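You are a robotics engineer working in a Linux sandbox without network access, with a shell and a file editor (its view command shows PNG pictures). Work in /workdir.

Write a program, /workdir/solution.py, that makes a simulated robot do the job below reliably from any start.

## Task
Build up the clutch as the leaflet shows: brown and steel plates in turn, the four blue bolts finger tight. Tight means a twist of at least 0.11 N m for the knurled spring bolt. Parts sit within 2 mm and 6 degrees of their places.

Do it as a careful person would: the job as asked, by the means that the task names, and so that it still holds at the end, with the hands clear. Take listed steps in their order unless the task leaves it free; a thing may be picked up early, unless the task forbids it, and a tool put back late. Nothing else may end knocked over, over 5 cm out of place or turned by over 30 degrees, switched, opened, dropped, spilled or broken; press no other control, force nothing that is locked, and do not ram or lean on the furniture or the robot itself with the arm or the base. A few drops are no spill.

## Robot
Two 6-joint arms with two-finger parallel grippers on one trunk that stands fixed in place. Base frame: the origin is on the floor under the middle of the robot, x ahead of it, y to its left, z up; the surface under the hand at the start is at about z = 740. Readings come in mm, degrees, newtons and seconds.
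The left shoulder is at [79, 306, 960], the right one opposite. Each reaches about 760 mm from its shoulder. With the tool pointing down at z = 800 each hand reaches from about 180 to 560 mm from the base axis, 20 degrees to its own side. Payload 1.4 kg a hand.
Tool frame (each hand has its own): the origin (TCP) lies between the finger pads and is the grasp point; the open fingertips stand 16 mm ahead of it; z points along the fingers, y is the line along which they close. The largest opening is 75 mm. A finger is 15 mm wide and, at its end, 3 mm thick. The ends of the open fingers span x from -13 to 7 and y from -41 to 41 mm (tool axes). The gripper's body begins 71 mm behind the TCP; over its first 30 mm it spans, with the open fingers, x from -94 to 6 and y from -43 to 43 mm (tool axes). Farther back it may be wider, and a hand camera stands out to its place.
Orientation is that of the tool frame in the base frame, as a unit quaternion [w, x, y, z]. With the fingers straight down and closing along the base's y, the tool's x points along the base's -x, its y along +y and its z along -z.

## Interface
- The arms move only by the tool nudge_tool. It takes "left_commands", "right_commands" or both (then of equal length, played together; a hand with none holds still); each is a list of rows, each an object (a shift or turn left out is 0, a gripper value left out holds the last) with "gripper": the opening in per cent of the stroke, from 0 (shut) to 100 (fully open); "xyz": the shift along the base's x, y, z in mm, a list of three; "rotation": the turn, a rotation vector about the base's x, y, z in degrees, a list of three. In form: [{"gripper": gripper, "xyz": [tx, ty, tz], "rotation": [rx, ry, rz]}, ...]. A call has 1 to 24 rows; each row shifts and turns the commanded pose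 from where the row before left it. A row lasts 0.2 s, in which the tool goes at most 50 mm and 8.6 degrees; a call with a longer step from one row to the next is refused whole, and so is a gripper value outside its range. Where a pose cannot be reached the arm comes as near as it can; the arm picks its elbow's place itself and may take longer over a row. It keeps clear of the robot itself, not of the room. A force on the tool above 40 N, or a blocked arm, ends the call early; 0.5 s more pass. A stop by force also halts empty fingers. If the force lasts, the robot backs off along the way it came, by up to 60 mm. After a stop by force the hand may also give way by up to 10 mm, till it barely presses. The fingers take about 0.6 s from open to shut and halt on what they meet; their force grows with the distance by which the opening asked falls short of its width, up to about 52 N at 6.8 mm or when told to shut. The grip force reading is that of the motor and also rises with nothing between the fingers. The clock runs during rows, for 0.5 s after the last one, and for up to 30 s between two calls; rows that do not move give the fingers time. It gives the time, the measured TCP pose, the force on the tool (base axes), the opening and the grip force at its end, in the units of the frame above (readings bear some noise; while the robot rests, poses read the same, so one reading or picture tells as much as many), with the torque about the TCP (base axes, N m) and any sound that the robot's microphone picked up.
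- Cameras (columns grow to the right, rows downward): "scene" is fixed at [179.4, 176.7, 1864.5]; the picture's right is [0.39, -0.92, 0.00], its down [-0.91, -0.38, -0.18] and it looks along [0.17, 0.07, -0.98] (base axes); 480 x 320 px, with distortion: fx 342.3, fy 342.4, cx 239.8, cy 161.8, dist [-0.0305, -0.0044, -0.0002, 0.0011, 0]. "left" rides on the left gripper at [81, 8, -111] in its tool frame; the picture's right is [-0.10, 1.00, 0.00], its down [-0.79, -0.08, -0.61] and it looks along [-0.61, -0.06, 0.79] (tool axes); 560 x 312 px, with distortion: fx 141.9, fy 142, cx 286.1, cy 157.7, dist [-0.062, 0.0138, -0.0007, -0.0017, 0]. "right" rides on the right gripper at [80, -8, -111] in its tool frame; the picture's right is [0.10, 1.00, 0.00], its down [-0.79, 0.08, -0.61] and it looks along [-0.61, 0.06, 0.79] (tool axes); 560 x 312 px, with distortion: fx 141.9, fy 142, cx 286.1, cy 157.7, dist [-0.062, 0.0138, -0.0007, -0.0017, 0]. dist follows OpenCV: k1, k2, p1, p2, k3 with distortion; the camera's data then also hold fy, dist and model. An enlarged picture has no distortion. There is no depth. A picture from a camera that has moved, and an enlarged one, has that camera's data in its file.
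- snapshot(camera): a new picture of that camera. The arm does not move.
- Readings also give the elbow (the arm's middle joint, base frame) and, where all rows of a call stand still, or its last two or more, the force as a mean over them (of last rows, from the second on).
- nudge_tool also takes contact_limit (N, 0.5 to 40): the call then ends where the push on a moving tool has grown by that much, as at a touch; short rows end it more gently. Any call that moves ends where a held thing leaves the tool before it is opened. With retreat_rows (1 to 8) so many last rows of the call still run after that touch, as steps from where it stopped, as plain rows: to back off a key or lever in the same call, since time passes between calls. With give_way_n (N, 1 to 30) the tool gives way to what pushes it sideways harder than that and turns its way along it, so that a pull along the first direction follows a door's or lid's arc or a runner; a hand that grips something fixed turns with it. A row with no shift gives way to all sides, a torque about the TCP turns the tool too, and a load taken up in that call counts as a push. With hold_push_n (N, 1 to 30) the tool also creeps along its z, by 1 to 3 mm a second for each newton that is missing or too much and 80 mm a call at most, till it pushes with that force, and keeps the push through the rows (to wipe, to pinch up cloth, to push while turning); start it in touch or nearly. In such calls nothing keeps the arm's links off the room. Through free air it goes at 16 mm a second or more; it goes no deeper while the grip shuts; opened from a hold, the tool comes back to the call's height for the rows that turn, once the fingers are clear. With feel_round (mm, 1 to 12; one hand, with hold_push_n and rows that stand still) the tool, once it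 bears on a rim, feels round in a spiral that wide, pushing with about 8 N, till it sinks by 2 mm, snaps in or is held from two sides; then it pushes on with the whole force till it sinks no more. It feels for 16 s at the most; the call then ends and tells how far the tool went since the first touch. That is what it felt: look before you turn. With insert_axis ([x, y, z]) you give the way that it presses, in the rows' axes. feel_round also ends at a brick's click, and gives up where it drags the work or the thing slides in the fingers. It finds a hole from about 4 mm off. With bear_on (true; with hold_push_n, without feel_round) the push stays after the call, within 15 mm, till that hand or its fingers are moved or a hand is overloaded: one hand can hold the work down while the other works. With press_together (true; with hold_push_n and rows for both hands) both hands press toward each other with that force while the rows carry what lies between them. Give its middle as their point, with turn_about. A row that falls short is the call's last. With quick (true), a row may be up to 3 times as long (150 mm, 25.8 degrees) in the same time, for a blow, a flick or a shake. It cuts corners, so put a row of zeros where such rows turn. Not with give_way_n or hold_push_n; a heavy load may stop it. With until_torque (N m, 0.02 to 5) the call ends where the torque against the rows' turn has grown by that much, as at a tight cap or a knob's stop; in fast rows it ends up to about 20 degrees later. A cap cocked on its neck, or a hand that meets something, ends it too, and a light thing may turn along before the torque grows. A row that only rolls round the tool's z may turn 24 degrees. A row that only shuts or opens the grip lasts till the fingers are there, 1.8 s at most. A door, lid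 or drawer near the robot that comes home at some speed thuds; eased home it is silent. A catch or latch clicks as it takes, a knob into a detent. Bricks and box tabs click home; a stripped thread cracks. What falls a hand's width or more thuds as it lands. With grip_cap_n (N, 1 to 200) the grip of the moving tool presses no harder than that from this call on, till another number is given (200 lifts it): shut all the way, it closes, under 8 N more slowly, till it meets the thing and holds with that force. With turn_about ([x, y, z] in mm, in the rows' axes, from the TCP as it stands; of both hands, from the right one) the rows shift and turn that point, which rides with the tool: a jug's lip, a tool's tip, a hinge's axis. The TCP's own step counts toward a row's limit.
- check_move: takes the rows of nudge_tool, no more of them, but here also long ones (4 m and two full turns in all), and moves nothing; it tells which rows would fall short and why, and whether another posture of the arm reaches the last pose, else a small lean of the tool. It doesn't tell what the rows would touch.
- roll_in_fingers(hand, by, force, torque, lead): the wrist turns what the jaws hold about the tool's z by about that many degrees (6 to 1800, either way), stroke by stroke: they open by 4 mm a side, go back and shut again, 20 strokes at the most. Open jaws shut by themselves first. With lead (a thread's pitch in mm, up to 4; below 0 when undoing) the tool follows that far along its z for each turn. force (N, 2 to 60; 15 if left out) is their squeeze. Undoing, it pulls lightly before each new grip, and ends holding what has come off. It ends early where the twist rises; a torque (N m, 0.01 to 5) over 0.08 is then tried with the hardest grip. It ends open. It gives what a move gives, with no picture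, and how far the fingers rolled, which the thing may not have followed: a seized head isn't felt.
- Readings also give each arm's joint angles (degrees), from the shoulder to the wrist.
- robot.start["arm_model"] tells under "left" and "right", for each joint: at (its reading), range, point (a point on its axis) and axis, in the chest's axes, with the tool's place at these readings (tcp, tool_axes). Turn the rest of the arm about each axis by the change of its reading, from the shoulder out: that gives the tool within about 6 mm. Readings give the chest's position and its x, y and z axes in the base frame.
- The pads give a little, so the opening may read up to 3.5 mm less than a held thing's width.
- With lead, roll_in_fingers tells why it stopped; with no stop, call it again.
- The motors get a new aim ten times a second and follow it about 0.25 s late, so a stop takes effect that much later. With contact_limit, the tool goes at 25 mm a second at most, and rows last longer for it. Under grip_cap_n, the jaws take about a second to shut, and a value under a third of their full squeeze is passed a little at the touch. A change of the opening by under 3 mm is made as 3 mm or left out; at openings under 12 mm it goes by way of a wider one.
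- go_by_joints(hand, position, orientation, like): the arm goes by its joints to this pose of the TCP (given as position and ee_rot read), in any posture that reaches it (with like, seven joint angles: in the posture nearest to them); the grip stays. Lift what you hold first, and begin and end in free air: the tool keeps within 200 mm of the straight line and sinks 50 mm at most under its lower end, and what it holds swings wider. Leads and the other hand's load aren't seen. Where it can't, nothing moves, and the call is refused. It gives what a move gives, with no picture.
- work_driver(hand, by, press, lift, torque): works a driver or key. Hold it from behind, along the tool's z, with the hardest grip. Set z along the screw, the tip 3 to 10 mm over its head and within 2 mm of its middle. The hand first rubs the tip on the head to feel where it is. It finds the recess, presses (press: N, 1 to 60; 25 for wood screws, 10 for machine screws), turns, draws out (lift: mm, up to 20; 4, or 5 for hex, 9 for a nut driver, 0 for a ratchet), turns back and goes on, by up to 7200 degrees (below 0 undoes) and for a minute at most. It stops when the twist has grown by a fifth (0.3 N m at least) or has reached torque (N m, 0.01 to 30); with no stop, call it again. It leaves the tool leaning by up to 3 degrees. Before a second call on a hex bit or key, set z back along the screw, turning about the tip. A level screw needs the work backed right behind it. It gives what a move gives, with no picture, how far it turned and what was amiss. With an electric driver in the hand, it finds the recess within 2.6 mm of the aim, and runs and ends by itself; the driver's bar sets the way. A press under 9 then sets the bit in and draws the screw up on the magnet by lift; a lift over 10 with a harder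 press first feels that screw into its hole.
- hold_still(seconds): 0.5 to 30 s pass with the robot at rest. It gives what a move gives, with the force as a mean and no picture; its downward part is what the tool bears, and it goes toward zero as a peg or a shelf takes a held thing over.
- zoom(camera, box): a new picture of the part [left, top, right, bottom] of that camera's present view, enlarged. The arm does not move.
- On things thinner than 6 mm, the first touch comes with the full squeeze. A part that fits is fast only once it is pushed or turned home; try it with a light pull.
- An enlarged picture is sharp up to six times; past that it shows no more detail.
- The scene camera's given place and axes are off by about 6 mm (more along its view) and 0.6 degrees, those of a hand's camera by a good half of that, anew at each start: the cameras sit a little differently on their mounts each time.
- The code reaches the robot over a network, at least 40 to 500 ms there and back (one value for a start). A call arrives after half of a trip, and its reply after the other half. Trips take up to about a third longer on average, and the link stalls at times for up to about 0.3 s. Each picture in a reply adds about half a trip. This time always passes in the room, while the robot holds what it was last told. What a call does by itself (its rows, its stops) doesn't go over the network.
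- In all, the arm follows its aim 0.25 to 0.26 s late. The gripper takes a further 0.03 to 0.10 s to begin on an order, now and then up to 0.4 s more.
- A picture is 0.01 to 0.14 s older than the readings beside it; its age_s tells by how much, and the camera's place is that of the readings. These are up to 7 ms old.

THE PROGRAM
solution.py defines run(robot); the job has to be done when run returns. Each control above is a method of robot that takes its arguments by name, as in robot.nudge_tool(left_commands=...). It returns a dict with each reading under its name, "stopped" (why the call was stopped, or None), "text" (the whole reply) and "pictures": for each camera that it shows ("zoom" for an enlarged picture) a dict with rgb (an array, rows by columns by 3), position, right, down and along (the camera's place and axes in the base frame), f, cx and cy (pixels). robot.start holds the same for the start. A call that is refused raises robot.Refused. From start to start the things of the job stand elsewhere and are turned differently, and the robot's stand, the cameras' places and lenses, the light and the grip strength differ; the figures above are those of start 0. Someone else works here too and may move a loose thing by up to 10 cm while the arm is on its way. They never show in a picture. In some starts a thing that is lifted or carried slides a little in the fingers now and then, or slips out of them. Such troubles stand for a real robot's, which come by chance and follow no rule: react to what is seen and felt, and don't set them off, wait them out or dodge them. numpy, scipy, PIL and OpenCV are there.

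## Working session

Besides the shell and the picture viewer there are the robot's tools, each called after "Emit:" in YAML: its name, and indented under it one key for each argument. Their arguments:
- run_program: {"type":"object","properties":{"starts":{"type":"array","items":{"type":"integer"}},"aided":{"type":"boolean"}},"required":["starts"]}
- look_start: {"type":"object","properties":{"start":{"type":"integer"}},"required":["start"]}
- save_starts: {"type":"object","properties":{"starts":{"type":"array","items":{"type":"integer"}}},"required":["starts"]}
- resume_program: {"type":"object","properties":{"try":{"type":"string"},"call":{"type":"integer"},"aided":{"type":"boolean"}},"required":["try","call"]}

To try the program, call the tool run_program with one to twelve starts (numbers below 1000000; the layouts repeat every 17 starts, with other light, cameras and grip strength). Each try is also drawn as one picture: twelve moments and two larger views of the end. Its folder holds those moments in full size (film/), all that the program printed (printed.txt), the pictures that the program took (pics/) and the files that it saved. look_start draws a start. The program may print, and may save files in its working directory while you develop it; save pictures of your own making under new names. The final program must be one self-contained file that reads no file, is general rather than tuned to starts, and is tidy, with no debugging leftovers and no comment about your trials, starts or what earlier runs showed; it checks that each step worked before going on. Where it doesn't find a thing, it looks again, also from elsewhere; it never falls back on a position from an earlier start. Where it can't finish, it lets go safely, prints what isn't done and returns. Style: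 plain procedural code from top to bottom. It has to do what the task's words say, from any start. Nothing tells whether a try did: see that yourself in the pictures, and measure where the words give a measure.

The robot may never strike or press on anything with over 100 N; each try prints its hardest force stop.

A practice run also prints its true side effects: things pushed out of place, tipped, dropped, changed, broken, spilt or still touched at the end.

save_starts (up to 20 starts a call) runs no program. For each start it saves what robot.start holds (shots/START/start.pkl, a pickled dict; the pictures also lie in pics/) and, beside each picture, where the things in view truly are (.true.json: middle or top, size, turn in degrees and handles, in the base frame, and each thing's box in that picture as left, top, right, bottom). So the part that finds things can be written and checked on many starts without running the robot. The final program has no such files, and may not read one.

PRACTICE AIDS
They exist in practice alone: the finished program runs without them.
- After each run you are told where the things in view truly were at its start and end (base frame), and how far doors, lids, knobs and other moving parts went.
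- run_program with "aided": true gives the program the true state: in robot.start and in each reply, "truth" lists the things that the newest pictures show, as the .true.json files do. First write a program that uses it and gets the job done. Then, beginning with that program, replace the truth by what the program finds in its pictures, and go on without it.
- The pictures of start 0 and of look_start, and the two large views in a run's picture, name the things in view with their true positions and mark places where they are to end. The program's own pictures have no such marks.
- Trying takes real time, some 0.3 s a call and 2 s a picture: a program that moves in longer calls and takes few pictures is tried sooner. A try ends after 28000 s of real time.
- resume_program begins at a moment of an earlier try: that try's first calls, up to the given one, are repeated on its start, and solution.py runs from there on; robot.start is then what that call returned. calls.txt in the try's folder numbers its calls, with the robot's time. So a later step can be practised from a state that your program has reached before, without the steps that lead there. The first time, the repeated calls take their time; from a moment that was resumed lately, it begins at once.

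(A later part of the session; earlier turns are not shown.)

```bash
cd /workdir; ls; ls src tools; wc -l src/*; cat build.sh
```

```text
build.sh
explore_lib.py
old
pics
runs
shots
solution.py
src
start0
tools
src:
a_geom.py
b_edges.py
c_arm.py
d_shapes.py
e_motion.py
f_look.py
g_find.py
h_handle.py
ha_seat.py
i_bolts.py
j_main.py
z_dev.py

tools:
bl.sh
dev.py
fake.py
lg.sh
mont.py
plot.py
pz.py
replay.py
shares.py
vn.py
   59 src/a_geom.py
  247 src/b_edges.py
   42 src/c_arm.py
  226 src/d_shapes.py
  160 src/e_motion.py
   90 src/f_look.py
  181 src/g_find.py
  351 src/h_handle.py
   92 src/ha_seat.py
  127 src/i_bolts.py
   79 src/j_main.py
   60 src/z_dev.py
 1714 total
#!/bin/bash
# usage: build.sh extra files...  (concatenates $(ls src/[a-y]*_*.py | LC_ALL=C sort), dev hooks and the given files into solution.py)
cd /workdir; cat $(ls src/[a-y]*_*.py | LC_ALL=C sort) src/z_dev.py "$@" > solution.py; python3 -c "import ast;ast.parse(open('solution.py').read())"
```

```bash
cd /workdir; cat src/a_geom.py src/b_edges.py src/c_arm.py
```

```text
import numpy as np
import cv2
from scipy.spatial.transform import Rotation


# ---------------------------------------------------------------- geometry

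def rot(axis, degrees):
    """Rotation matrix about the x, y or z axis (0, 1, 2)."""
    c, s = np.cos(np.radians(degrees)), np.sin(np.radians(degrees))
    i, j = (axis + 1) % 3, (axis + 2) % 3
    R = np.eye(3)
    R[i, i], R[i, j], R[j, i], R[j, j] = c, -s, s, c
    return R


def frame(position=(0, 0, 0), R=None):
    T = np.eye(4)
    T[:3, 3] = position
    if R is not None:
        T[:3, :3] = R
    return T


def inv(T):
    return frame(-T[:3, :3].T @ T[:3, 3], T[:3, :3].T)


def apply(T, points):
    return np.asarray(points, float) @ T[:3, :3].T + T[:3, 3]


def exp6(v):
    """Frame of a shift (mm) and a rotation vector (degrees)."""
    return frame(v[:3], cv2.Rodrigues(np.radians(np.asarray(v[3:], float)))[0])


def log6(T):
    return np.r_[T[:3, 3], Rotation.from_matrix(T[:3, :3]).as_rotvec(degrees=True)]


def flat(x, y, z, yaw=0.0):
    return frame((x, y, z), rot(2, yaw))


def yaw_of(T):
    return np.degrees(np.arctan2(T[1, 0] - T[0, 1], T[0, 0] + T[1, 1]))


def tilt_of(T):
    return np.degrees(np.arccos(np.clip(T[2, 2], -1, 1)))


def wrap(angle, period=360.0):
    return (angle + period / 2) % period - period / 2


def polar(radius, degrees, z=0.0):
    return np.array([radius * np.cos(np.radians(degrees)), radius * np.sin(np.radians(degrees)), z])


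# ---------------------------------------------------------------- fitting shapes to pictures
# An edge sample is a row: point (3), tangent (3), colour weights (3).  The weighted colour is
# higher on the tangent's left as seen from outside; weights of zero accept any contrast.

LIGHT = np.array([1.0, 1.0, 1.0]) / 3
RED = np.array([1.0, -0.6, -0.4])
BLUE = np.array([-0.7, -0.3, 1.0])
NOT_GREEN = np.array([0.6, -1.0, 0.4])
BROWN = np.array([1.0, -1.4, 0.3])
GREEN = -NOT_GREEN
WARM = np.array([1.0, -0.2, -0.1])
PALE = np.array([0.0, 0.0, 1.0])
ANY = np.zeros(3)


def arc(radius, z, colour, centre=(0, 0), start=0.0, end=360.0, step=1.5):
    """Samples of a level arc; the colour is higher inside it."""
    count = max(2, int(np.radians(end - start) * radius / step))
    a = np.radians(start + (np.arange(count) + 0.5) / count * (end - start))
    c, s, zero = np.cos(a), np.sin(a), np.zeros(count)
    return np.c_[centre[0] + radius * c, centre[1] + radius * s, zero + z, -s, c, zero, np.tile(colour, (count, 1))]


def line(a, b, colour, step=1.5):
    a, b = np.asarray(a, float), np.asarray(b, float)
    length = np.linalg.norm(b - a)
    count = max(1, int(round(length / step)))
    along = (np.arange(count)[:, None] + 0.5) / count
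    return np.c_[a + along * (b - a), np.tile((b - a) / length, (count, 1)), np.tile(colour, (count, 1))]


def repeated(edges, count, first=0.0):
    """The samples, repeated evenly round the z axis."""
    turns = [rot(2, first + 360.0 * i / count).T for i in range(count)]
    return np.vstack([np.c_[edges[:, :3] @ R, edges[:, 3:6] @ R, edges[:, 6:]] for R in turns])


def bearing_of(eye, centre=(0, 0)):
    return np.degrees(np.arctan2(eye[1] - centre[1], eye[0] - centre[0]))


def flanks(radius, low, high, colour, eye, centre=(0, 0), step=1.0):
    """The two outline edges of an upright cylinder seen from the eye; the colour is higher inside."""
    middle = np.array([centre[0], centre[1], 0.0])
    half = np.degrees(np.arccos(min(1.0, radius / max(1e-6, np.hypot(*(eye[:2] - middle[:2]))))))
    a = bearing_of(eye, centre)
    return np.vstack([line(middle + polar(radius, a + half, low), middle + polar(radius, a + half, high), colour, step),
                      line(middle + polar(radius, a - half, high), middle + polar(radius, a - half, low), colour, step)])


def near_arc(radius, z, colour, eye, centre=(0, 0), half=70.0, step=1.0):
    a = bearing_of(eye, centre)
    return arc(radius, z, colour, centre, a - half, a + half, step)


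def far_arc(radius, z, colour, eye, centre=(0, 0), half=90.0, step=1.0):
    a = bearing_of(eye, centre) + 180
    return arc(radius, z, colour, centre, a - half, a + half, step)


def behind_tube(points, eye, outer, low, high, inner=0.0, centre=(0, 0)):
    """Which points are hidden from the eye by an upright tube or cylinder."""
    ray = eye - points
    start = points[:, :2] - centre
    rise = np.where(np.abs(ray[:, 2]) < 1e-6, 1e-6, ray[:, 2])
    t0, t1 = (low - points[:, 2]) / rise, (high - points[:, 2]) / rise
    first = np.maximum(np.minimum(t0, t1), 1.2 / np.linalg.norm(ray, axis=1))
    last = np.minimum(np.maximum(t0, t1), 1.0)
    nearest = np.clip(-(start * ray[:, :2]).sum(1) / np.maximum((ray[:, :2] ** 2).sum(1), 1e-9), first, last)
    least, at_first, at_last = [np.linalg.norm(start + t[:, None] * ray[:, :2], axis=1) for t in (nearest, first, last)]
    return (first < last) & (least < outer) & (np.maximum(at_first, at_last) > inner)


def behind_solids(points, eye, solids):
    """Which points are hidden from the eye by upright tubes, each (centre, inner, outer, low, high)."""
    covered = np.zeros(len(points), bool)
    for centre, inner, outer, low, high in solids:
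        covered |= behind_tube(points, eye, outer + 0.5, low, high, inner - 0.5, centre)
    return covered


# A view is an undistorted picture: its image, focal length, centre, the camera's pose, and a test for covered points.

def softened(rgb):
    return cv2.GaussianBlur(np.asarray(rgb, np.float32), (0, 0), 0.7)


def project(view, points):
    seen = apply(inv(view["camera"]), points)
    return seen[..., :2] / np.maximum(seen[..., 2:], 1.0) * view["f"] + view["centre"]


def ray_of(view, pixel):
    ray = view["camera"][:3, :3] @ np.r_[(pixel - view["centre"]) / view["f"], 1.0]
    return ray / np.linalg.norm(ray)


def sample(image, pixels):
    shape = pixels.shape[:-1]
    grid = pixels.reshape(shape[0], -1, 2).astype(np.float32)
    return cv2.remap(image, grid, None, cv2.INTER_LINEAR, borderMode=cv2.BORDER_REPLICATE).reshape(*shape, -1)


def in_picture(view, pixels, margin=3):
    height, width = view["image"].shape[:2]
    return (pixels > margin).all(-1) & (pixels[..., 0] < width - 1 - margin) & (pixels[..., 1] < height - 1 - margin)


def close_up(view, point, half, detail):
    """What lies within `half` mm of a point, as a camera turned toward it would show it with `detail` mm to a pixel."""
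    toward = apply(inv(view["camera"]), point)
    distance = np.linalg.norm(toward)
    R = Rotation.align_vectors([toward], [[0, 0, 1]])[0].as_matrix()
    size, fine = int(2 * half / detail), int(np.ceil(0.8 * detail * view["f"] / toward[2].clip(0.3 * distance)))
    lenses = [np.array([[f, 0, u], [0, f, v], [0, 0, 1]]) for f, (u, v) in
              ((view["f"], view["centre"]), (fine * distance / detail, [(size * fine - 1) / 2] * 2))]
    image = cv2.warpPerspective(view["image"], lenses[0] @ R @ np.linalg.inv(lenses[1]), (size * fine,) * 2,
                                flags=cv2.INTER_LINEAR | cv2.WARP_INVERSE_MAP, borderMode=cv2.BORDER_REPLICATE)
    return {"image": softened(cv2.resize(image, (size, size), interpolation=cv2.INTER_AREA)), "f": distance / detail,
            "centre": np.full(2, (size - 1) / 2), "camera": view["camera"] @ frame(R=R), "hidden": view["hidden"], "slopes": {}}


def visible(view, shape, T):
    """The samples of a shape at T that nothing covers.  shape(eye) gives them all, for an eye in the shape's frame."""
    edges = shape(apply(inv(T), view["camera"][:3, 3]))
    return edges[~view["hidden"](apply(T, edges[:, :3]))]


def edges_in_view(view, T, edges):
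    """The samples that fall into the picture, with their pixels and normals."""
    points = apply(T, edges[:, :3])
    pixels, depth = project(view, points), apply(inv(view["camera"]), points)[:, 2]
    tangent = project(view, points + 0.1 * edges[:, 3:6] @ T[:3, :3].T) - pixels
    length = np.linalg.norm(tangent, axis=1)
    keep = in_picture(view, pixels) & (depth > 20) & (length * depth > 0.02 * view["f"])
    tangent = tangent[keep] / length[keep, None]
    return edges[keep], pixels[keep], np.c_[tangent[:, 1], -tangent[:, 0]]


def match_edges(view, pixels, normals, colours, reach):
    """For each sample, the offset along its normal to the best edge within reach, and that edge's strength."""
    steps = np.arange(-np.ceil(reach) - 2, np.ceil(reach) + 3)
    along = np.c_[-normals[:, 1], normals[:, 0]]
    where = pixels[:, None] + steps[None, :, None] * normals[:, None]
    profile = sum(sample(view["image"], where + k * along[:, None]) for k in (-1.2, 0.0, 1.2)) / 3
    slope = (profile[:, 2:] - profile[:, :-2]) / 2
    signed = np.abs(colours).sum(1) > 0
    response = np.where(signed[:, None], (slope * colours[:, None]).sum(2), np.linalg.norm(slope, axis=2) / 1.7)
    before, at, after = response[:, :-2], response[:, 1:-1], response[:, 2:]
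    strength = at / (profile[:, 2:-2].mean(2) + 25)
    peak = (at >= before) & (at > after) & (strength > 0.008)
    rating = np.where(peak, np.sqrt(np.maximum(strength, 0)) * np.exp(-0.5 * (steps[2:-2] / (0.75 * reach)) ** 2), 0)
    rows, best = np.arange(len(pixels)), rating.argmax(1)
    b, m, a = before[rows, best], at[rows, best], after[rows, best]
    offset = steps[2:-2][best] + np.clip(0.5 * (b - a) / np.minimum(b - 2 * m + a, -1e-6), -0.5, 0.5)
    return offset, np.where(rating[rows, best] > 0, strength[rows, best], 0.0)


def fit_edges(view, edges, T, spread, reaches, expected):
    """Moves the pose T till the samples lie on the picture's edges, looking less far (in pixels) in each round.
    It is drawn toward `expected`, with `spread` as its standard deviations or its information matrix.
    Gives the pose and the share of samples that met an edge."""
    prior = np.diag(1.0 / np.asarray(spread, float) ** 2) if np.ndim(spread) == 1 else spread
    for reach in reaches:
        shown, pixels, normals = edges_in_view(view, T, edges)
        if len(shown) < 25:
            return T, 0.0
        offset, strength = match_edges(view, pixels, normals, shown[:, 6:], reach)
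        seen = inv(view["camera"]) @ T
        points = apply(seen, shown[:, :3])
        pull = (np.c_[normals, -(normals * points[:, :2]).sum(1) / points[:, 2]] * view["f"] / points[:, 2:]) @ seen[:3, :3]
        rows = np.c_[pull, np.radians(np.cross(shown[:, :3], pull))]
        drift, step = log6(inv(expected) @ T), np.zeros(6)
        for width in (1.2 * reach, 0.8 * reach, max(1.2, 0.5 * reach)):
            weight = np.minimum(strength / 0.03, 1.0) * np.maximum(0, 1 - ((offset - rows @ step) / width) ** 2) ** 2
            weight /= max(1.0, 0.5 * reach) ** 2
            step = np.linalg.solve(rows.T @ (rows * weight[:, None]) + prior, rows.T @ (weight * offset) - prior @ drift)
        T = T @ exp6(step)
    return T, float(((strength > 0) & (np.abs(offset - rows @ step) < np.maximum(1.0, 0.22 * view["f"] / points[:, 2]))).mean())


def slope_maps(view, colour, blur):
    """Softened and evened gradients of one colour weighting, kept with the view."""
    key = (tuple(colour), blur)
    if key not in view["slopes"]:
        weights = colour if colour.any() else LIGHT
        plain = cv2.GaussianBlur(view["image"] @ weights.astype(np.float32), (0, 0), blur)
        level = cv2.GaussianBlur(view["image"] @ LIGHT.astype(np.float32), (0, 0), 2 * blur) + 25
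        gx, gy = [cv2.Sobel(plain, cv2.CV_32F, *d, scale=blur / 8) / level for d in ((1, 0), (0, 1))]
        size = np.hypot(gx, gy) + 0.03
        view["slopes"][key] = (gx / size, gy / size)
    return view["slopes"][key]


def shifted_poses(view, edges, T, radius, count=2, blur=2.0):
    """Slides the samples over the picture by up to `radius` pixels; gives the best (likeness, pose) pairs."""
    edges, pixels, normals = edges_in_view(view, T, edges)
    if len(edges) < 25:
        return []
    pick = np.linspace(0, len(edges) - 1, min(len(edges), 220)).astype(int)
    step = max(1, int(round(blur)))
    radius = int(radius) // step * step
    likeness = np.zeros((2 * radius // step + 1,) * 2, np.float32)
    padded = {}
    for (u, v), (nx, ny), colour in zip(np.round(pixels[pick]).astype(int), normals[pick].tolist(), map(tuple, edges[pick, 6:])):
        if colour not in padded:
            padded[colour] = [np.pad(g, radius) for g in slope_maps(view, np.array(colour), blur)]
        gx, gy = [g[v:v + 2 * radius + 1:step, u:u + 2 * radius + 1:step] for g in padded[colour]]
        response = gx * nx + gy * ny
        likeness += response * np.abs(response) if any(colour) else 0.6 * response ** 2
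    peaks = np.argwhere(likeness >= cv2.dilate(likeness, np.ones((5, 5), np.uint8)))
    middle, eye = apply(T, edges[:, :3].mean(0)), view["camera"][:3, 3]
    poses = []
    for row, column in peaks[np.argsort(-likeness[tuple(peaks.T)])[:count]]:
        ray = ray_of(view, project(view, middle) + np.array([column, row]) * step - radius)
        poses.append((float(likeness[row, column]) / len(pick), frame(eye + ray * np.linalg.norm(middle - eye) - middle) @ T))
    return poses


def refit(view, shape, guess, spread, expected=None, first=(12, 9, 6, 5)):
    """The shape's pose near the guess, and the share of its outline that was seen there."""
    T, expected = guess, guess if expected is None else expected
    for reaches in (first, (4, 3, 2, 2)):
        T, share = fit_edges(view, visible(view, shape, T), T, spread, reaches, expected)
    return T, share


def search(view, shape, guess, spread, radius, yaws=(0,), enough=1.0, expected=None):
    """Like refit, for a shape that may be up to `radius` mm off the guess and turned by any of the yaws."""
    best, wide = refit(view, shape, guess, spread, expected), radius > 12
    for again in range(1 + wide):
        if best[1] >= enough:
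            break
        start = best[0] if again else guess
        sight = start[:3, 3] - view["camera"][:3, 3]
        distance = np.linalg.norm(sight)
        found = []
        for yaw in yaws:
            for farther in range(-10 - 10 * wide, 11 + 10 * wide, 10) if distance < 400 else (0,):
                T = frame(sight / distance * farther) @ start @ flat(0, 0, 0, yaw)
                found += shifted_poses(view, visible(view, shape, T), T, min(150, radius * view["f"] / distance))
        for _, T in sorted(found, key=lambda pair: -pair[0])[:4]:
            if best[1] < enough:
                best = max(best, refit(view, shape, T, spread, expected, (9, 6, 5) if wide else (6, 5)), key=lambda fit: fit[1])
    return best


# ---------------------------------------------------------------- the arm's kinematics

SIDE = {"left": 1.0, "right": -1.0}
BUILDER, HELPER = "left", "right"
TCP = np.array([44.1, 0.0, 166.5])
FOREARM = np.hypot(245.0, 60.0)


def shoulder(hand):
    return np.array([60.0, 300.0 * SIDE[hand], 960.4])


def forward(hand, q):
    s = SIDE[hand]
    R = rot(2, -s * q[0])
    p = shoulder(hand) + R @ [20.0, 0, 0]
    for angle, link in zip(q[1:4], ([0, 0, 264.0], [-60.0, 0, 245.0], [0, 0, 74.2])):
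        R = R @ rot(1, angle)
        p = p + R @ link
    R = R @ rot(0, -s * (q[4] - 90)) @ rot(2, -s * q[5])
    return frame(p + R @ TCP, R)


def inverse(hand, T):
    """Joint angles for a tool pose, or None beyond the arm's length."""
    s = SIDE[hand]
    wrist = T[:3, 3] - T[:3, :3] @ TCP - shoulder(hand)
    heading = np.degrees(np.arctan2(wrist[1], wrist[0]))
    R = rot(2, -heading) @ T[:3, :3]
    pitch = np.degrees(np.arctan2(R[0, 2], R[2, 2])) % 360
    swing = np.degrees(np.arcsin(np.clip(-R[1, 2], -1, 1)))
    roll = np.degrees(np.arctan2(R[1, 0], R[1, 1]))
    x, _, z = rot(2, -heading) @ wrist - rot(1, pitch) @ [0, 0, 74.2] - [20.0, 0, 0]
    cosine = (x * x + z * z - 264.0 ** 2 - FOREARM ** 2) / (2 * 264.0 * FOREARM)
    if abs(cosine) > 1:
        return None
    bend = np.arccos(cosine)
    upper = np.degrees(np.arctan2(x, z) - np.arctan2(FOREARM * np.sin(bend), 264.0 + FOREARM * np.cos(bend)))
    elbow = np.degrees(bend + np.arctan2(60.0, 245.0))
    return np.array([-s * heading, upper, elbow, pitch - upper - elbow, 90 - s * swing, -s * roll])
```

```bash
cd /workdir; cat src/d_shapes.py src/e_motion.py
```

```text
# ---------------------------------------------------------------- the parts' shapes (mm)
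# A part's frame has z along its axis and its origin at its lowest point; a bolt's is under its head.

TABLE = 740.0
POSTS = [polar(27.0, a)[:2] for a in (45, 135, 225, 315)]
POST_TOP, HUB_TOP, RIM_TOP, NUT_TOP = 66.0, 50.1, 54.0, 36.0

RIM_HALF = np.vstack([line([65.6, 1, RIM_TOP], [64.11, 14.1, RIM_TOP], LIGHT), line([63.85, 15.09, RIM_TOP], [61.9, 14.65, RIM_TOP], LIGHT, 0.65),
                      line([61.87, 13.6, RIM_TOP], [63.24, 1, RIM_TOP], LIGHT)])
BASKET_RIM = repeated(np.vstack([RIM_HALF, RIM_HALF * [1, -1, 1, -1, 1, -1, 1, 1, 1]]), 8, 22.5)
BASKET_HUB = np.vstack([arc(40.0, HUB_TOP, -LIGHT), repeated(arc(43.65, HUB_TOP, LIGHT, start=11, end=19), 12)])
BASKET_SOLIDS = [((0, 0), 63, 65.5, 10, RIM_TOP), ((0, 0), 40, 43.5, 20, HUB_TOP), ((0, 0), 0, 11.5, 20, NUT_TOP)]
BASKET_SOLIDS += [(centre, 0, 5, 20, POST_TOP - 0.6) for centre in POSTS]
BROWN_PLATE = np.vstack([
    repeated(np.vstack([arc(59.3, 3, BROWN, start=2, end=13, step=4), arc(47.56, 3, -BROWN, start=2, end=13, step=4),
                        line([48, 0.86, 3], [57, 0.86, 3], BROWN, 4.5), line([57, -0.86, 3], [48, -0.86, 3], BROWN, 4.5)]), 24),
    repeated(np.vstack([line([65, -5, 3], [65, 5, 3], PALE), line([60, -6, 3], [64.3, -6, 3], PALE, 0.8),
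                        line([64.3, 6, 3], [60, 6, 3], PALE, 0.8)]), 8)])
STEEL_PLATE = np.vstack([
    arc(59, 2, LIGHT, step=2),
    repeated(np.vstack([arc(45.87, 2, -LIGHT, start=6, end=24), line([43.27, 2.4, 2], [43.27, -2.4, 2], LIGHT),
                        line([43.4, -3.13, 2], [45.2, -3.13, 2], LIGHT, 0.6), line([45.2, 3.13, 2], [43.4, 3.13, 2], LIGHT, 0.6)]), 12)])


def moved(edges, T):
    return np.c_[apply(T, edges[:, :3]), edges[:, 3:6] @ T[:3, :3].T, edges[:, 6:]]


def placed(shape, T, eye):
    """Edge samples of a shape that stands at T."""
    return moved(shape(apply(inv(T), eye)), T)


def post_top(eye, centre):
    return np.vstack([far_arc(3.02, 65.52, -LIGHT, eye, centre, step=0.8), near_arc(3.17, POST_TOP, -LIGHT, eye, centre, 40, 0.8),
                      far_arc(4.8, POST_TOP, LIGHT, eye, centre, 40, 0.8), near_arc(5.03, 65.6, LIGHT, eye, centre, 90)])


def basket_shape(eye, solids=BASKET_SOLIDS):
    """What shows of the basket with these solids in it."""
    edges = np.vstack([BASKET_RIM, BASKET_HUB] + [post_top(eye, centre) for centre in POSTS])
    return edges[~behind_solids(edges[:, :3], eye, solids)]


def brown_shape(eye):
    return BROWN_PLATE


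def rough_brown_shape(eye):
    return np.vstack([arc(59.6, 3, BROWN, step=3), arc(47.3, 3, -BROWN, step=3)])


def steel_shape(eye):
    return STEEL_PLATE


def red_shape(eye):
    edges = np.vstack([far_arc(58, 20, RED, eye, half=95, step=2), near_arc(58, 20, LIGHT, eye, half=70, step=2),
                       repeated(arc(9.38, 20, -LIGHT, (27, 0)), 4, 45)])
    edges = edges[~behind_tube(edges[:, :3], eye, 13, 20, 35)]
    return np.vstack([edges, arc(6.66, 33.8, -LIGHT, step=1), near_arc(11.9, 33.8, LIGHT, eye),
                      far_arc(11.9, 33.8, ANY, eye), flanks(11.9, 21, 33, ANY, eye)])


def rod_shape(eye):
    return np.vstack([arc(3.12, 36, LIGHT, step=0.5), flanks(4.0, 1.5, 34, ANY, eye, step=0.7), near_arc(4.0, 0.9, ANY, eye, step=0.4)])


def standing_rod_shape(eye):
    return np.vstack([arc(3.12, 36, LIGHT, step=0.5), flanks(4.0, 16, 34, NOT_GREEN, eye, step=0.7), near_arc(7.71, 13.6, LIGHT, eye),
                      flanks(7.84, 1, 11, -LIGHT, eye), near_arc(7.84, 0.25, -LIGHT, eye, half=80)])


def pusher_shape(eye, against=ANY):
    flange = np.vstack([far_arc(12.77, 8.91, against, eye), near_arc(12.77, 6.34, against, eye, half=85), near_arc(12.57, 8.91, LIGHT, eye, half=60)])
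    foot = np.vstack([near_arc(8.39, 0.17, against, eye, half=85, step=0.7), flanks(8.39, 0.8, 5, against, eye, step=0.7)])
    return np.vstack([flange[~behind_tube(flange[:, :3], eye, 6.8, 9, 21.5)], foot[~behind_tube(foot[:, :3], eye, 13.6, 6.4, 9.2)],
                      near_arc(4.31, 20.97, LIGHT, eye, half=110, step=0.7), near_arc(5.72, 19.4, LIGHT, eye, step=0.7),
                      flanks(5.72, 10, 18.5, -LIGHT, eye, step=0.7), near_arc(5.72, 8.94, -LIGHT, eye, half=80, step=0.7)])


def standing_pusher_shape(eye):
    return pusher_shape(eye, NOT_GREEN)


def ring_shape(eye, top, on_tray):
    """A small flat ring.  From low down only its face stands out, without the chamfers."""
    if eye[2] < 0.55 * np.hypot(*eye[:2]):
        face = [arc(12.62, top, WARM, step=1), near_arc(6.7, top, -WARM, eye, half=90)]
        return np.vstack(face + [flanks(13, 0.3, top - 0.3, NOT_GREEN, eye, step=0.12)] * on_tray)
    if on_tray:
        return np.vstack([far_arc(12.97, top - 0.2, NOT_GREEN, eye), near_arc(12.97, 0.3, NOT_GREEN, eye, half=85),
                          near_arc(6.35, top - 0.2, -NOT_GREEN, eye, half=85)])
    return np.vstack([far_arc(12.77, top + 0.1, WARM, eye), near_arc(12.77, top - 0.2, WARM, eye, half=85), near_arc(6.45, top, -WARM, eye, half=85)])


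def bearing_shape(eye):
    return ring_shape(eye, 2.0, False)


def washer_shape(eye):
    return ring_shape(eye, 1.5, False)


def lying_washer_shape(eye):
    return ring_shape(eye, 1.5, True)


def spring_shape(eye):
    """Both edges of the lit side of the wire, where no nearer coil covers them."""
    turns = np.arange(0.5, 252) / 36
    angle = 2 * np.pi * turns
    wire = np.c_[7.21 * np.cos(angle), 7.21 * np.sin(angle), np.interp(turns, [0, 1, 6, 7], [1.73, 4.27, 27.32, 29.6])]
    tangent = np.c_[-np.sin(angle), np.cos(angle), np.full(len(angle), 0.09)]
    distance = np.linalg.norm(wire - eye, axis=1)
    sight = (wire - eye) / distance[:, None]
    across = np.cross(sight, tangent)
    size = np.linalg.norm(across, axis=1)
    nearer_coil = (np.abs(angle[:, None] - angle) > 1.2) & (distance < distance[:, None])
    edges = []
    for side in (1, -1):
        outward = side * across / size[:, None]
        beside = wire + outward - eye
        beside /= np.linalg.norm(beside, axis=1)[:, None]
        gap = np.sqrt(np.maximum(0, 1 - (beside @ sight.T) ** 2)) * distance
        clear = ~((gap < 1.4) & nearer_coil).any(1) & (size > 0.5)
        edge = wire + (0.63 + 0.46 * outward[:, 2:] - 0.25 * outward[:, 2:] ** 2) * outward
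        edges.append(np.c_[edge, side * tangent, np.tile(LIGHT, (len(wire), 1))][clear])
    return np.vstack(edges)


def bolt_shape(eye):
    return np.vstack([near_arc(8.89, 10.8, LIGHT, eye, half=80), far_arc(9.19, 10.8, BLUE, eye, half=60),
                      near_arc(9.83, -0.1, BLUE, eye, half=80), flanks(9.83, 1.5, 9.5, BLUE, eye, step=0.7)])


def tray_outline(half_length, half_width, low, high, colour, eye):
    """A tray with rounded corners: its foot on the sides that face the eye, its rim on the others."""
    sides = []
    for k, (a, b) in enumerate([(half_length, half_width), (half_width, half_length)] * 2):
        side = np.vstack([line([a, 12.8 - b, 0], [a, b - 12.8, 0], colour, 2.0), arc(12.8, 0, colour, (a - 12.8, b - 12.8), 0, 90, 2.0)])
        sides.append(moved(side, flat(0, 0, 0, 90 * k)))
    edges = np.vstack(sides)
    edges[:, 2] = np.where(((eye - edges[:, :3])[:, :2] * np.c_[edges[:, 4], -edges[:, 3]]).sum(1) > 0, low, high)
    return edges


def green_tray_shape(eye):
    return tray_outline(69.8, 109.6, 2.07, 11.13, GREEN, eye)


def near_tray_shape(eye):
    """Faint colour weights keep the shading inside the tray from counting as its outline."""
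    return tray_outline(69.8, 109.6, 2.07, 11.13, 0.35 * GREEN, eye)


FINGER_END = 16.0
FINGER_DEPTHS = [-71.0, -28.0, -12.0, 0.0, 16.0]
FINGER_THICKNESS = [26.0, 13.8, 7.3, 5.4, 2.4]
FINGER_BACK = [-70.0, -38.0, -26.0, -16.0, -5.5]
FINGER_FRONT = 6.5


def finger_shape(opening):
    """Outline of the open fingers as their own camera sees it, in the tool frame."""
    y = opening / 2
    one = np.vstack([line((6.3, y + 0.8, 16), (6.3, y + 1.6, 16), LIGHT, 0.12), line((6.92, y + 2.56, 14.5), (6.46, y + 5.4, 0), LIGHT, 0.9),
                     line((6.85, y + 7.34, -12), (7.06, y + 13.84, -28), LIGHT, 1.0), line((-27.3, y, -14), (-18.5, y, 0), LIGHT, 1.4)])
    return np.vstack([one, one * [1, -1, 1, -1, 1, -1, 1, 1, 1]])


def in_fingers(points, opening, margin=0.0):
    """Which points of the tool frame lie inside a finger."""
    x, beyond, z = points[..., 0], np.abs(points[..., 1]) - opening / 2, points[..., 2]
    return ((z < FINGER_END + margin) & (beyond > -margin) & (beyond < np.interp(z, FINGER_DEPTHS, FINGER_THICKNESS) + margin)
            & (x < FINGER_FRONT + margin) & (x > np.interp(z, FINGER_DEPTHS, FINGER_BACK) - margin))


# ---------------------------------------------------------------- the parts and how they are held
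# rest: its height over the table as it is laid out; sure: how much of its outline has to show; width: between the
# fingers; gap: more opening on the way in; offset: of the grip from the axis; tip and touch: heights of the fingertips
# and of the pads' contact; headings: (first, step) of the hand against the part; period: of its turn in the basket;
# loose: how far it may shift as it is gripped; mouth: its height in the basket where it first meets its guide; need: how
# far below that it is surely guided; extra: how much farther it is lowered.

def kind_of(shape, solids, rest, **more):
    solids = [((0, 0), *solid) for solid in solids]
    return {"shape": shape, "rough": shape, "solids": solids, "rest": rest, "radius": max(solid[2] for solid in solids), "sure": 0.7,
            "low": min(solid[3] for solid in solids), "top": max(solid[4] for solid in solids), "period": 0, "yaws": (0,), **more}


def part_of(shape, solids, rest, width, tip, touch, mouth, need, **more):
    return {"bare": shape, "width": width, "tip": tip, "touch": touch, "mouth": mouth, "need": need, "gap": 14.0, "offset": 0.0,
            "headings": (0, 5), "loose": 1.0, "pitch": 3.0, "extra": 0.0, "tolerance": 0.9, **kind_of(shape, solids, rest, **more)}


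KINDS = {
    "basket": kind_of(basket_shape, [(0, 80, 0, 13), (0, 66, 13, 66)], 0.0, period=90, yaws=range(0, 90, 6)),
    "green tray": kind_of(green_tray_shape, [(0, 126, 0, 12)], 0.0, period=180, yaws=range(-18, 19, 6), sure=0.6),
    "brown plate": part_of(brown_shape, [(47.5, 60, 0, 3)], 11.0, 17.5, -1.5, 1.5, 54.0, -1.0, radius=65, offset=56.25,
                           headings=(0, 45), period=45, yaws=range(0, 45, 5), tolerance=1.3, rough=rough_brown_shape),
    "steel plate": part_of(steel_shape, [(45, 59, 0, 2)], 11.0, 13.1, -1.8, 1.0, 52.0, -3.0, offset=52.4,
                           headings=(15, 30), period=30, yaws=range(0, 30, 5), tolerance=1.3),
    "push rod": part_of(standing_rod_shape, [(0, 4, 0, 36)], 4.0, 8.0, 20.0, 28.0, NUT_TOP, 4.0, loose=0.3, extra=3.0, bare=rod_shape),
    "pusher": part_of(standing_pusher_shape, [(0, 8.4, 0, 6.3), (0, 12.8, 6.3, 8.9), (0, 5.7, 8.9, 21)], 4.0, 11.5, 11.5, 16.0, 42.0, 2.5,
                      gap=24.0, loose=0.6, extra=2.0, bare=pusher_shape, sure=0.75),
    "needle bearing": part_of(bearing_shape, [(6.4, 12.8, 0, 2.2)], 11.0, 25.6, -2.8, 1.0, 57.5, 3.0,
                              gap=11.0, extra=3.0, sure=0.86, brass=True, loose=0.7),
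    "washer": part_of(lying_washer_shape, [(6.4, 12.8, 0, 1.5)], 11.0, 25.6, -2.8, 0.7, 57.5, 3.0,
                      gap=11.0, extra=2.0, sure=0.88, brass=False, bare=washer_shape, rough=washer_shape, loose=0.7),
    "pressure plate": part_of(red_shape, [(0, 58, 12, 20), (0, 38, 0, 12), (0, 12, 20, 33.8)], 4.0, 23.8, 23.0, 28.5, POST_TOP, 25.0,
                              gap=16.0, period=90, yaws=range(0, 90, 10), extra=3.0),
    "spring": part_of(spring_shape, [(0, 8.3, 0, 30.5)], 2.0, 16.5, 18.0, 25.0, POST_TOP, 13.0, yaws=range(0, 360, 60), loose=0.6, sure=0.66),
    "bolt": part_of(bolt_shape, [(0, 3, -13, 0), (0, 9.9, 0, 10.8)], 18.4, 19.7, 1.5, 6.0, 79.0, 3.2, loose=0.5, pitch=1.0),
}
SMALL_PARTS = ["push rod", "pusher", "needle bearing", "washer", "spring", "bolt"]

# The leaflet's steps: the part, its spot in the basket and its height there.  Springs and bolts go in crosswise.
MIDDLE = np.zeros(2)
CROSSWISE = [POSTS[k] for k in (0, 2, 1, 3)]
BOLT_LOOSE, BOLT_TIGHT = 72.6, 66.0
STEPS = [(("brown plate", "steel plate")[k % 2], MIDDLE, 29.8 + 4.6 * (k // 2) + 2.7 * (k % 2)) for k in range(7)]
STEPS += [("push rod", MIDDLE, 6.0), ("pusher", MIDDLE, 37.0), ("needle bearing", MIDDLE, 45.7), ("washer", MIDDLE, 47.9)]
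STEPS += [("pressure plate", MIDDLE, 35.0)] + [("spring", post, 37.0) for post in CROSSWISE] + [("bolt", post, BOLT_TIGHT) for post in CROSSWISE]


# ---------------------------------------------------------------- moving the arms
# Poses are in the frame of the readings.  That frame is off by millimetres and degrees, so each goal
# comes from a fresh picture and each move is made relative to where the hand reads now.

SIDE_STEP = np.array([0.9, 0.0, -0.8, 0.8, 1.5, 2.0])
REVERSAL = np.array([0.0, -0.8, 0.0, 1.0, 0.0, 0.0])
JOINT_LOW = np.array([-140.0, -80.0, 36.0, -82.0, 10.0, -110.0])
JOINT_HIGH = np.array([165.0, 110.0, 168.0, 82.0, 170.0, 110.0])
STROKE = 75.0
STILL = {"xyz": [0, 0, 0]}
CARRY_HEIGHT = TABLE + 100.0


def camera_pose(picture):
    axes = np.array([picture["right"], picture["down"], picture["along"]], float).T
    return frame(picture["position"], Rotation.from_matrix(axes).as_matrix())


def take_reading(bot, reply):
    bot["reply"] = reply
    for hand in SIDE:
        w, x, y, z = reply[hand + "_ee_rot"]
        bot["pose"][hand] = frame(reply[hand + "_position"], Rotation.from_quat([x, y, z, w]).as_matrix())
        bot["opening"][hand] = reply[hand + "_opening"]


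def connect(robot):
    """What the program knows.  Places are noted as the scene camera sees them; each hand sees them a little shifted."""
    pictures = robot.start["pictures"]
    bot = {"robot": robot, "lens": pictures, "pose": {"scene": camera_pose(pictures["scene"])}, "opening": {}, "held": dict.fromkeys(SIDE),
           "places": {name: [] for name in KINDS}, "shift": dict.fromkeys(pictures, np.eye(4)), "solids": list(BASKET_SOLIDS),
           "last shift": {}, "mistaken": [], "steps": list(STEPS), "fallen": None, "rails": None}
    take_reading(bot, robot.start)
    bot["given mount"] = {camera: inv(pose) @ camera_pose(pictures[camera]) for camera, pose in bot["pose"].items()}
    bot["mount"] = dict(bot["given mount"])
    return bot


def tool_rotation(yaw, lean):
    """Fingers down and leaning toward `yaw`, closing level across it."""
    return rot(2, yaw) @ rot(1, -lean) @ np.diag([-1.0, 1.0, -1.0])


def heading_of(T):
    return np.degrees(np.arctan2(-T[0, 1], T[1, 1]))


def raised(T, height, up=(0, 0, 1)):
    return frame(height * np.asarray(up, float)) @ T


def joint_margin(hand, T):
    q = inverse(hand, T)
    return -90.0 if q is None else float(np.minimum(q - JOINT_LOW, JOINT_HIGH - q).min())


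def difference(start, end):
    """Shift and rotation vector, in base axes, from one pose to another."""
    return end[:3, 3] - start[:3, 3], Rotation.from_matrix(end[:3, :3] @ start[:3, :3].T).as_rotvec(degrees=True)


def between(start, end, step=36.0):
    """Evenly spaced poses after the start, up to the end."""
    shift, turn = difference(start, end)
    count = int(max(1, np.ceil(np.linalg.norm(shift) / step), np.ceil(np.linalg.norm(turn) / 8.0)))
    return [frame(start[:3, 3] + shift * k / count, exp6(np.r_[0, 0, 0, turn * k / count])[:3, :3] @ start[:3, :3])
            for k in range(1, count + 1)]


def row_from(start, end):
    shift, turn = difference(start, end)
    return {"xyz": [round(float(v), 3) for v in shift], "rotation": [round(float(v), 4) for v in turn]}


def play(bot, hand, rows):
    """Plays rows; tells why they were stopped, if they were."""
    for first in range(0, len(rows), 24):
        take_reading(bot, bot["robot"].nudge_tool(**{hand + "_commands": rows[first:first + 24]}))
        if bot["reply"]["stopped"]:
            return bot["reply"]["stopped"]
    return None


def send(bot, hand, rows):
    """Plays rows.  A stop, or a part that is gone from the fingers, ends the attempt."""
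    stopped, held = play(bot, hand, rows), bot["held"][hand]
    if held and (bot["opening"][hand] < held["part"]["width"] - 6 or "left the tool" in str(stopped)):
        bot["held"][hand] = None
        bot["fallen"] = (held["name"], apply(inv(bot["shift"][hand]) @ bot["pose"][hand], held["pose"][:3, 3]))
        raise RuntimeError(f"the {held['name']} slipped out of the fingers")
    if stopped:
        raise RuntimeError(f"the {hand} arm stopped: {stopped}")


def grip_row(opening):
    return {"gripper": float(np.clip(100 * opening / STROKE, 0, 100))}


def rows_through(start, legs):
    poses = [start]
    for pose, step in legs:
        poses += between(poses[-1], pose, step)
    return [row_from(*pair) for pair in zip(poses, poses[1:])]


def move(bot, hand, legs, opening=None, rest=1, origin=None):
    """Goes through legs of (pose, mm per row).  A hand that presses on something is short of its aim: `origin` then
    tells where it was last sent."""
    rows = rows_through(bot["pose"][hand] if origin is None else origin, legs) + [STILL] * rest
    if opening is not None:
        rows[0] = {**rows[0], **grip_row(opening)}
    send(bot, hand, rows)
    if np.linalg.norm((bot["pose"][hand] - legs[-1][0])[:3, 3]) > 30:
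        raise RuntimeError(f"the {hand} arm fell short of its goal")


def joints_turned(hand, T, turns):
    q = inverse(hand, T)
    return T if q is None else forward(hand, q + turns)


def way_down(hand, goal, height, up=(0, 0, 1)):
    """Legs that always bring each joint to the goal from the same side, so that its friction and play repeat."""
    top = raised(goal, height, up)
    return [(joints_turned(hand, top, SIDE_STEP), 36), (top, 5), (raised(goal, 4, up), 6), (goal, 2)]


def lift(bot, hand, height, up=(0, 0, 1), origin=None):
    """Straight up, with a lead for the joints that have to reverse against their friction."""
    here = bot["pose"][hand]
    lead = joints_turned(hand, here, REVERSAL)
    move(bot, hand, [(lead, 36), (raised(lead, 16, up), 4), (raised(here, height, up), 12)], origin=origin, rest=2)


def cruise(hand, start, end):
    """Legs along the straight line, kept away from the arm's own base."""
    nearest = min(290.0, *[np.linalg.norm(T[:2, 3] - shoulder(hand)[:2]) for T in (start, end)])
    legs = []
    for T in between(start, end, 40):
        out = np.r_[T[:2, 3] - shoulder(hand)[:2], 0]
        legs.append((frame(out * max(0.0, nearest / np.linalg.norm(out) - 1)) @ T, 48))
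    return legs


def travel(bot, hand, goal, opening=None):
    """Up to carrying height, across, and down to the goal."""
    here, held = bot["pose"][hand], bot["held"][hand]
    height = CARRY_HEIGHT + FINGER_END + (held["part"]["tip"] - held["part"]["low"] if held else 0)
    start, end = [raised(T, max(0.0, height - T[2, 3])) for T in (here, raised(goal, 12))]
    legs = [(start, 36)] + cruise(hand, start, end) if np.linalg.norm((goal - here)[:2, 3]) > 25 else []
    move(bot, hand, legs + way_down(hand, goal, 12), opening, rest=2)


def park(bot, hand):
    """Takes the hand out to its own side, clear of the work and of the other arm."""
    goal = frame(shoulder(hand) + polar(290, 80 * SIDE[hand], -30), tool_rotation(80 * SIDE[hand], 0))
    if np.linalg.norm((goal - bot["pose"][hand])[:3, 3]) > 40:
        travel(bot, hand, goal)
```

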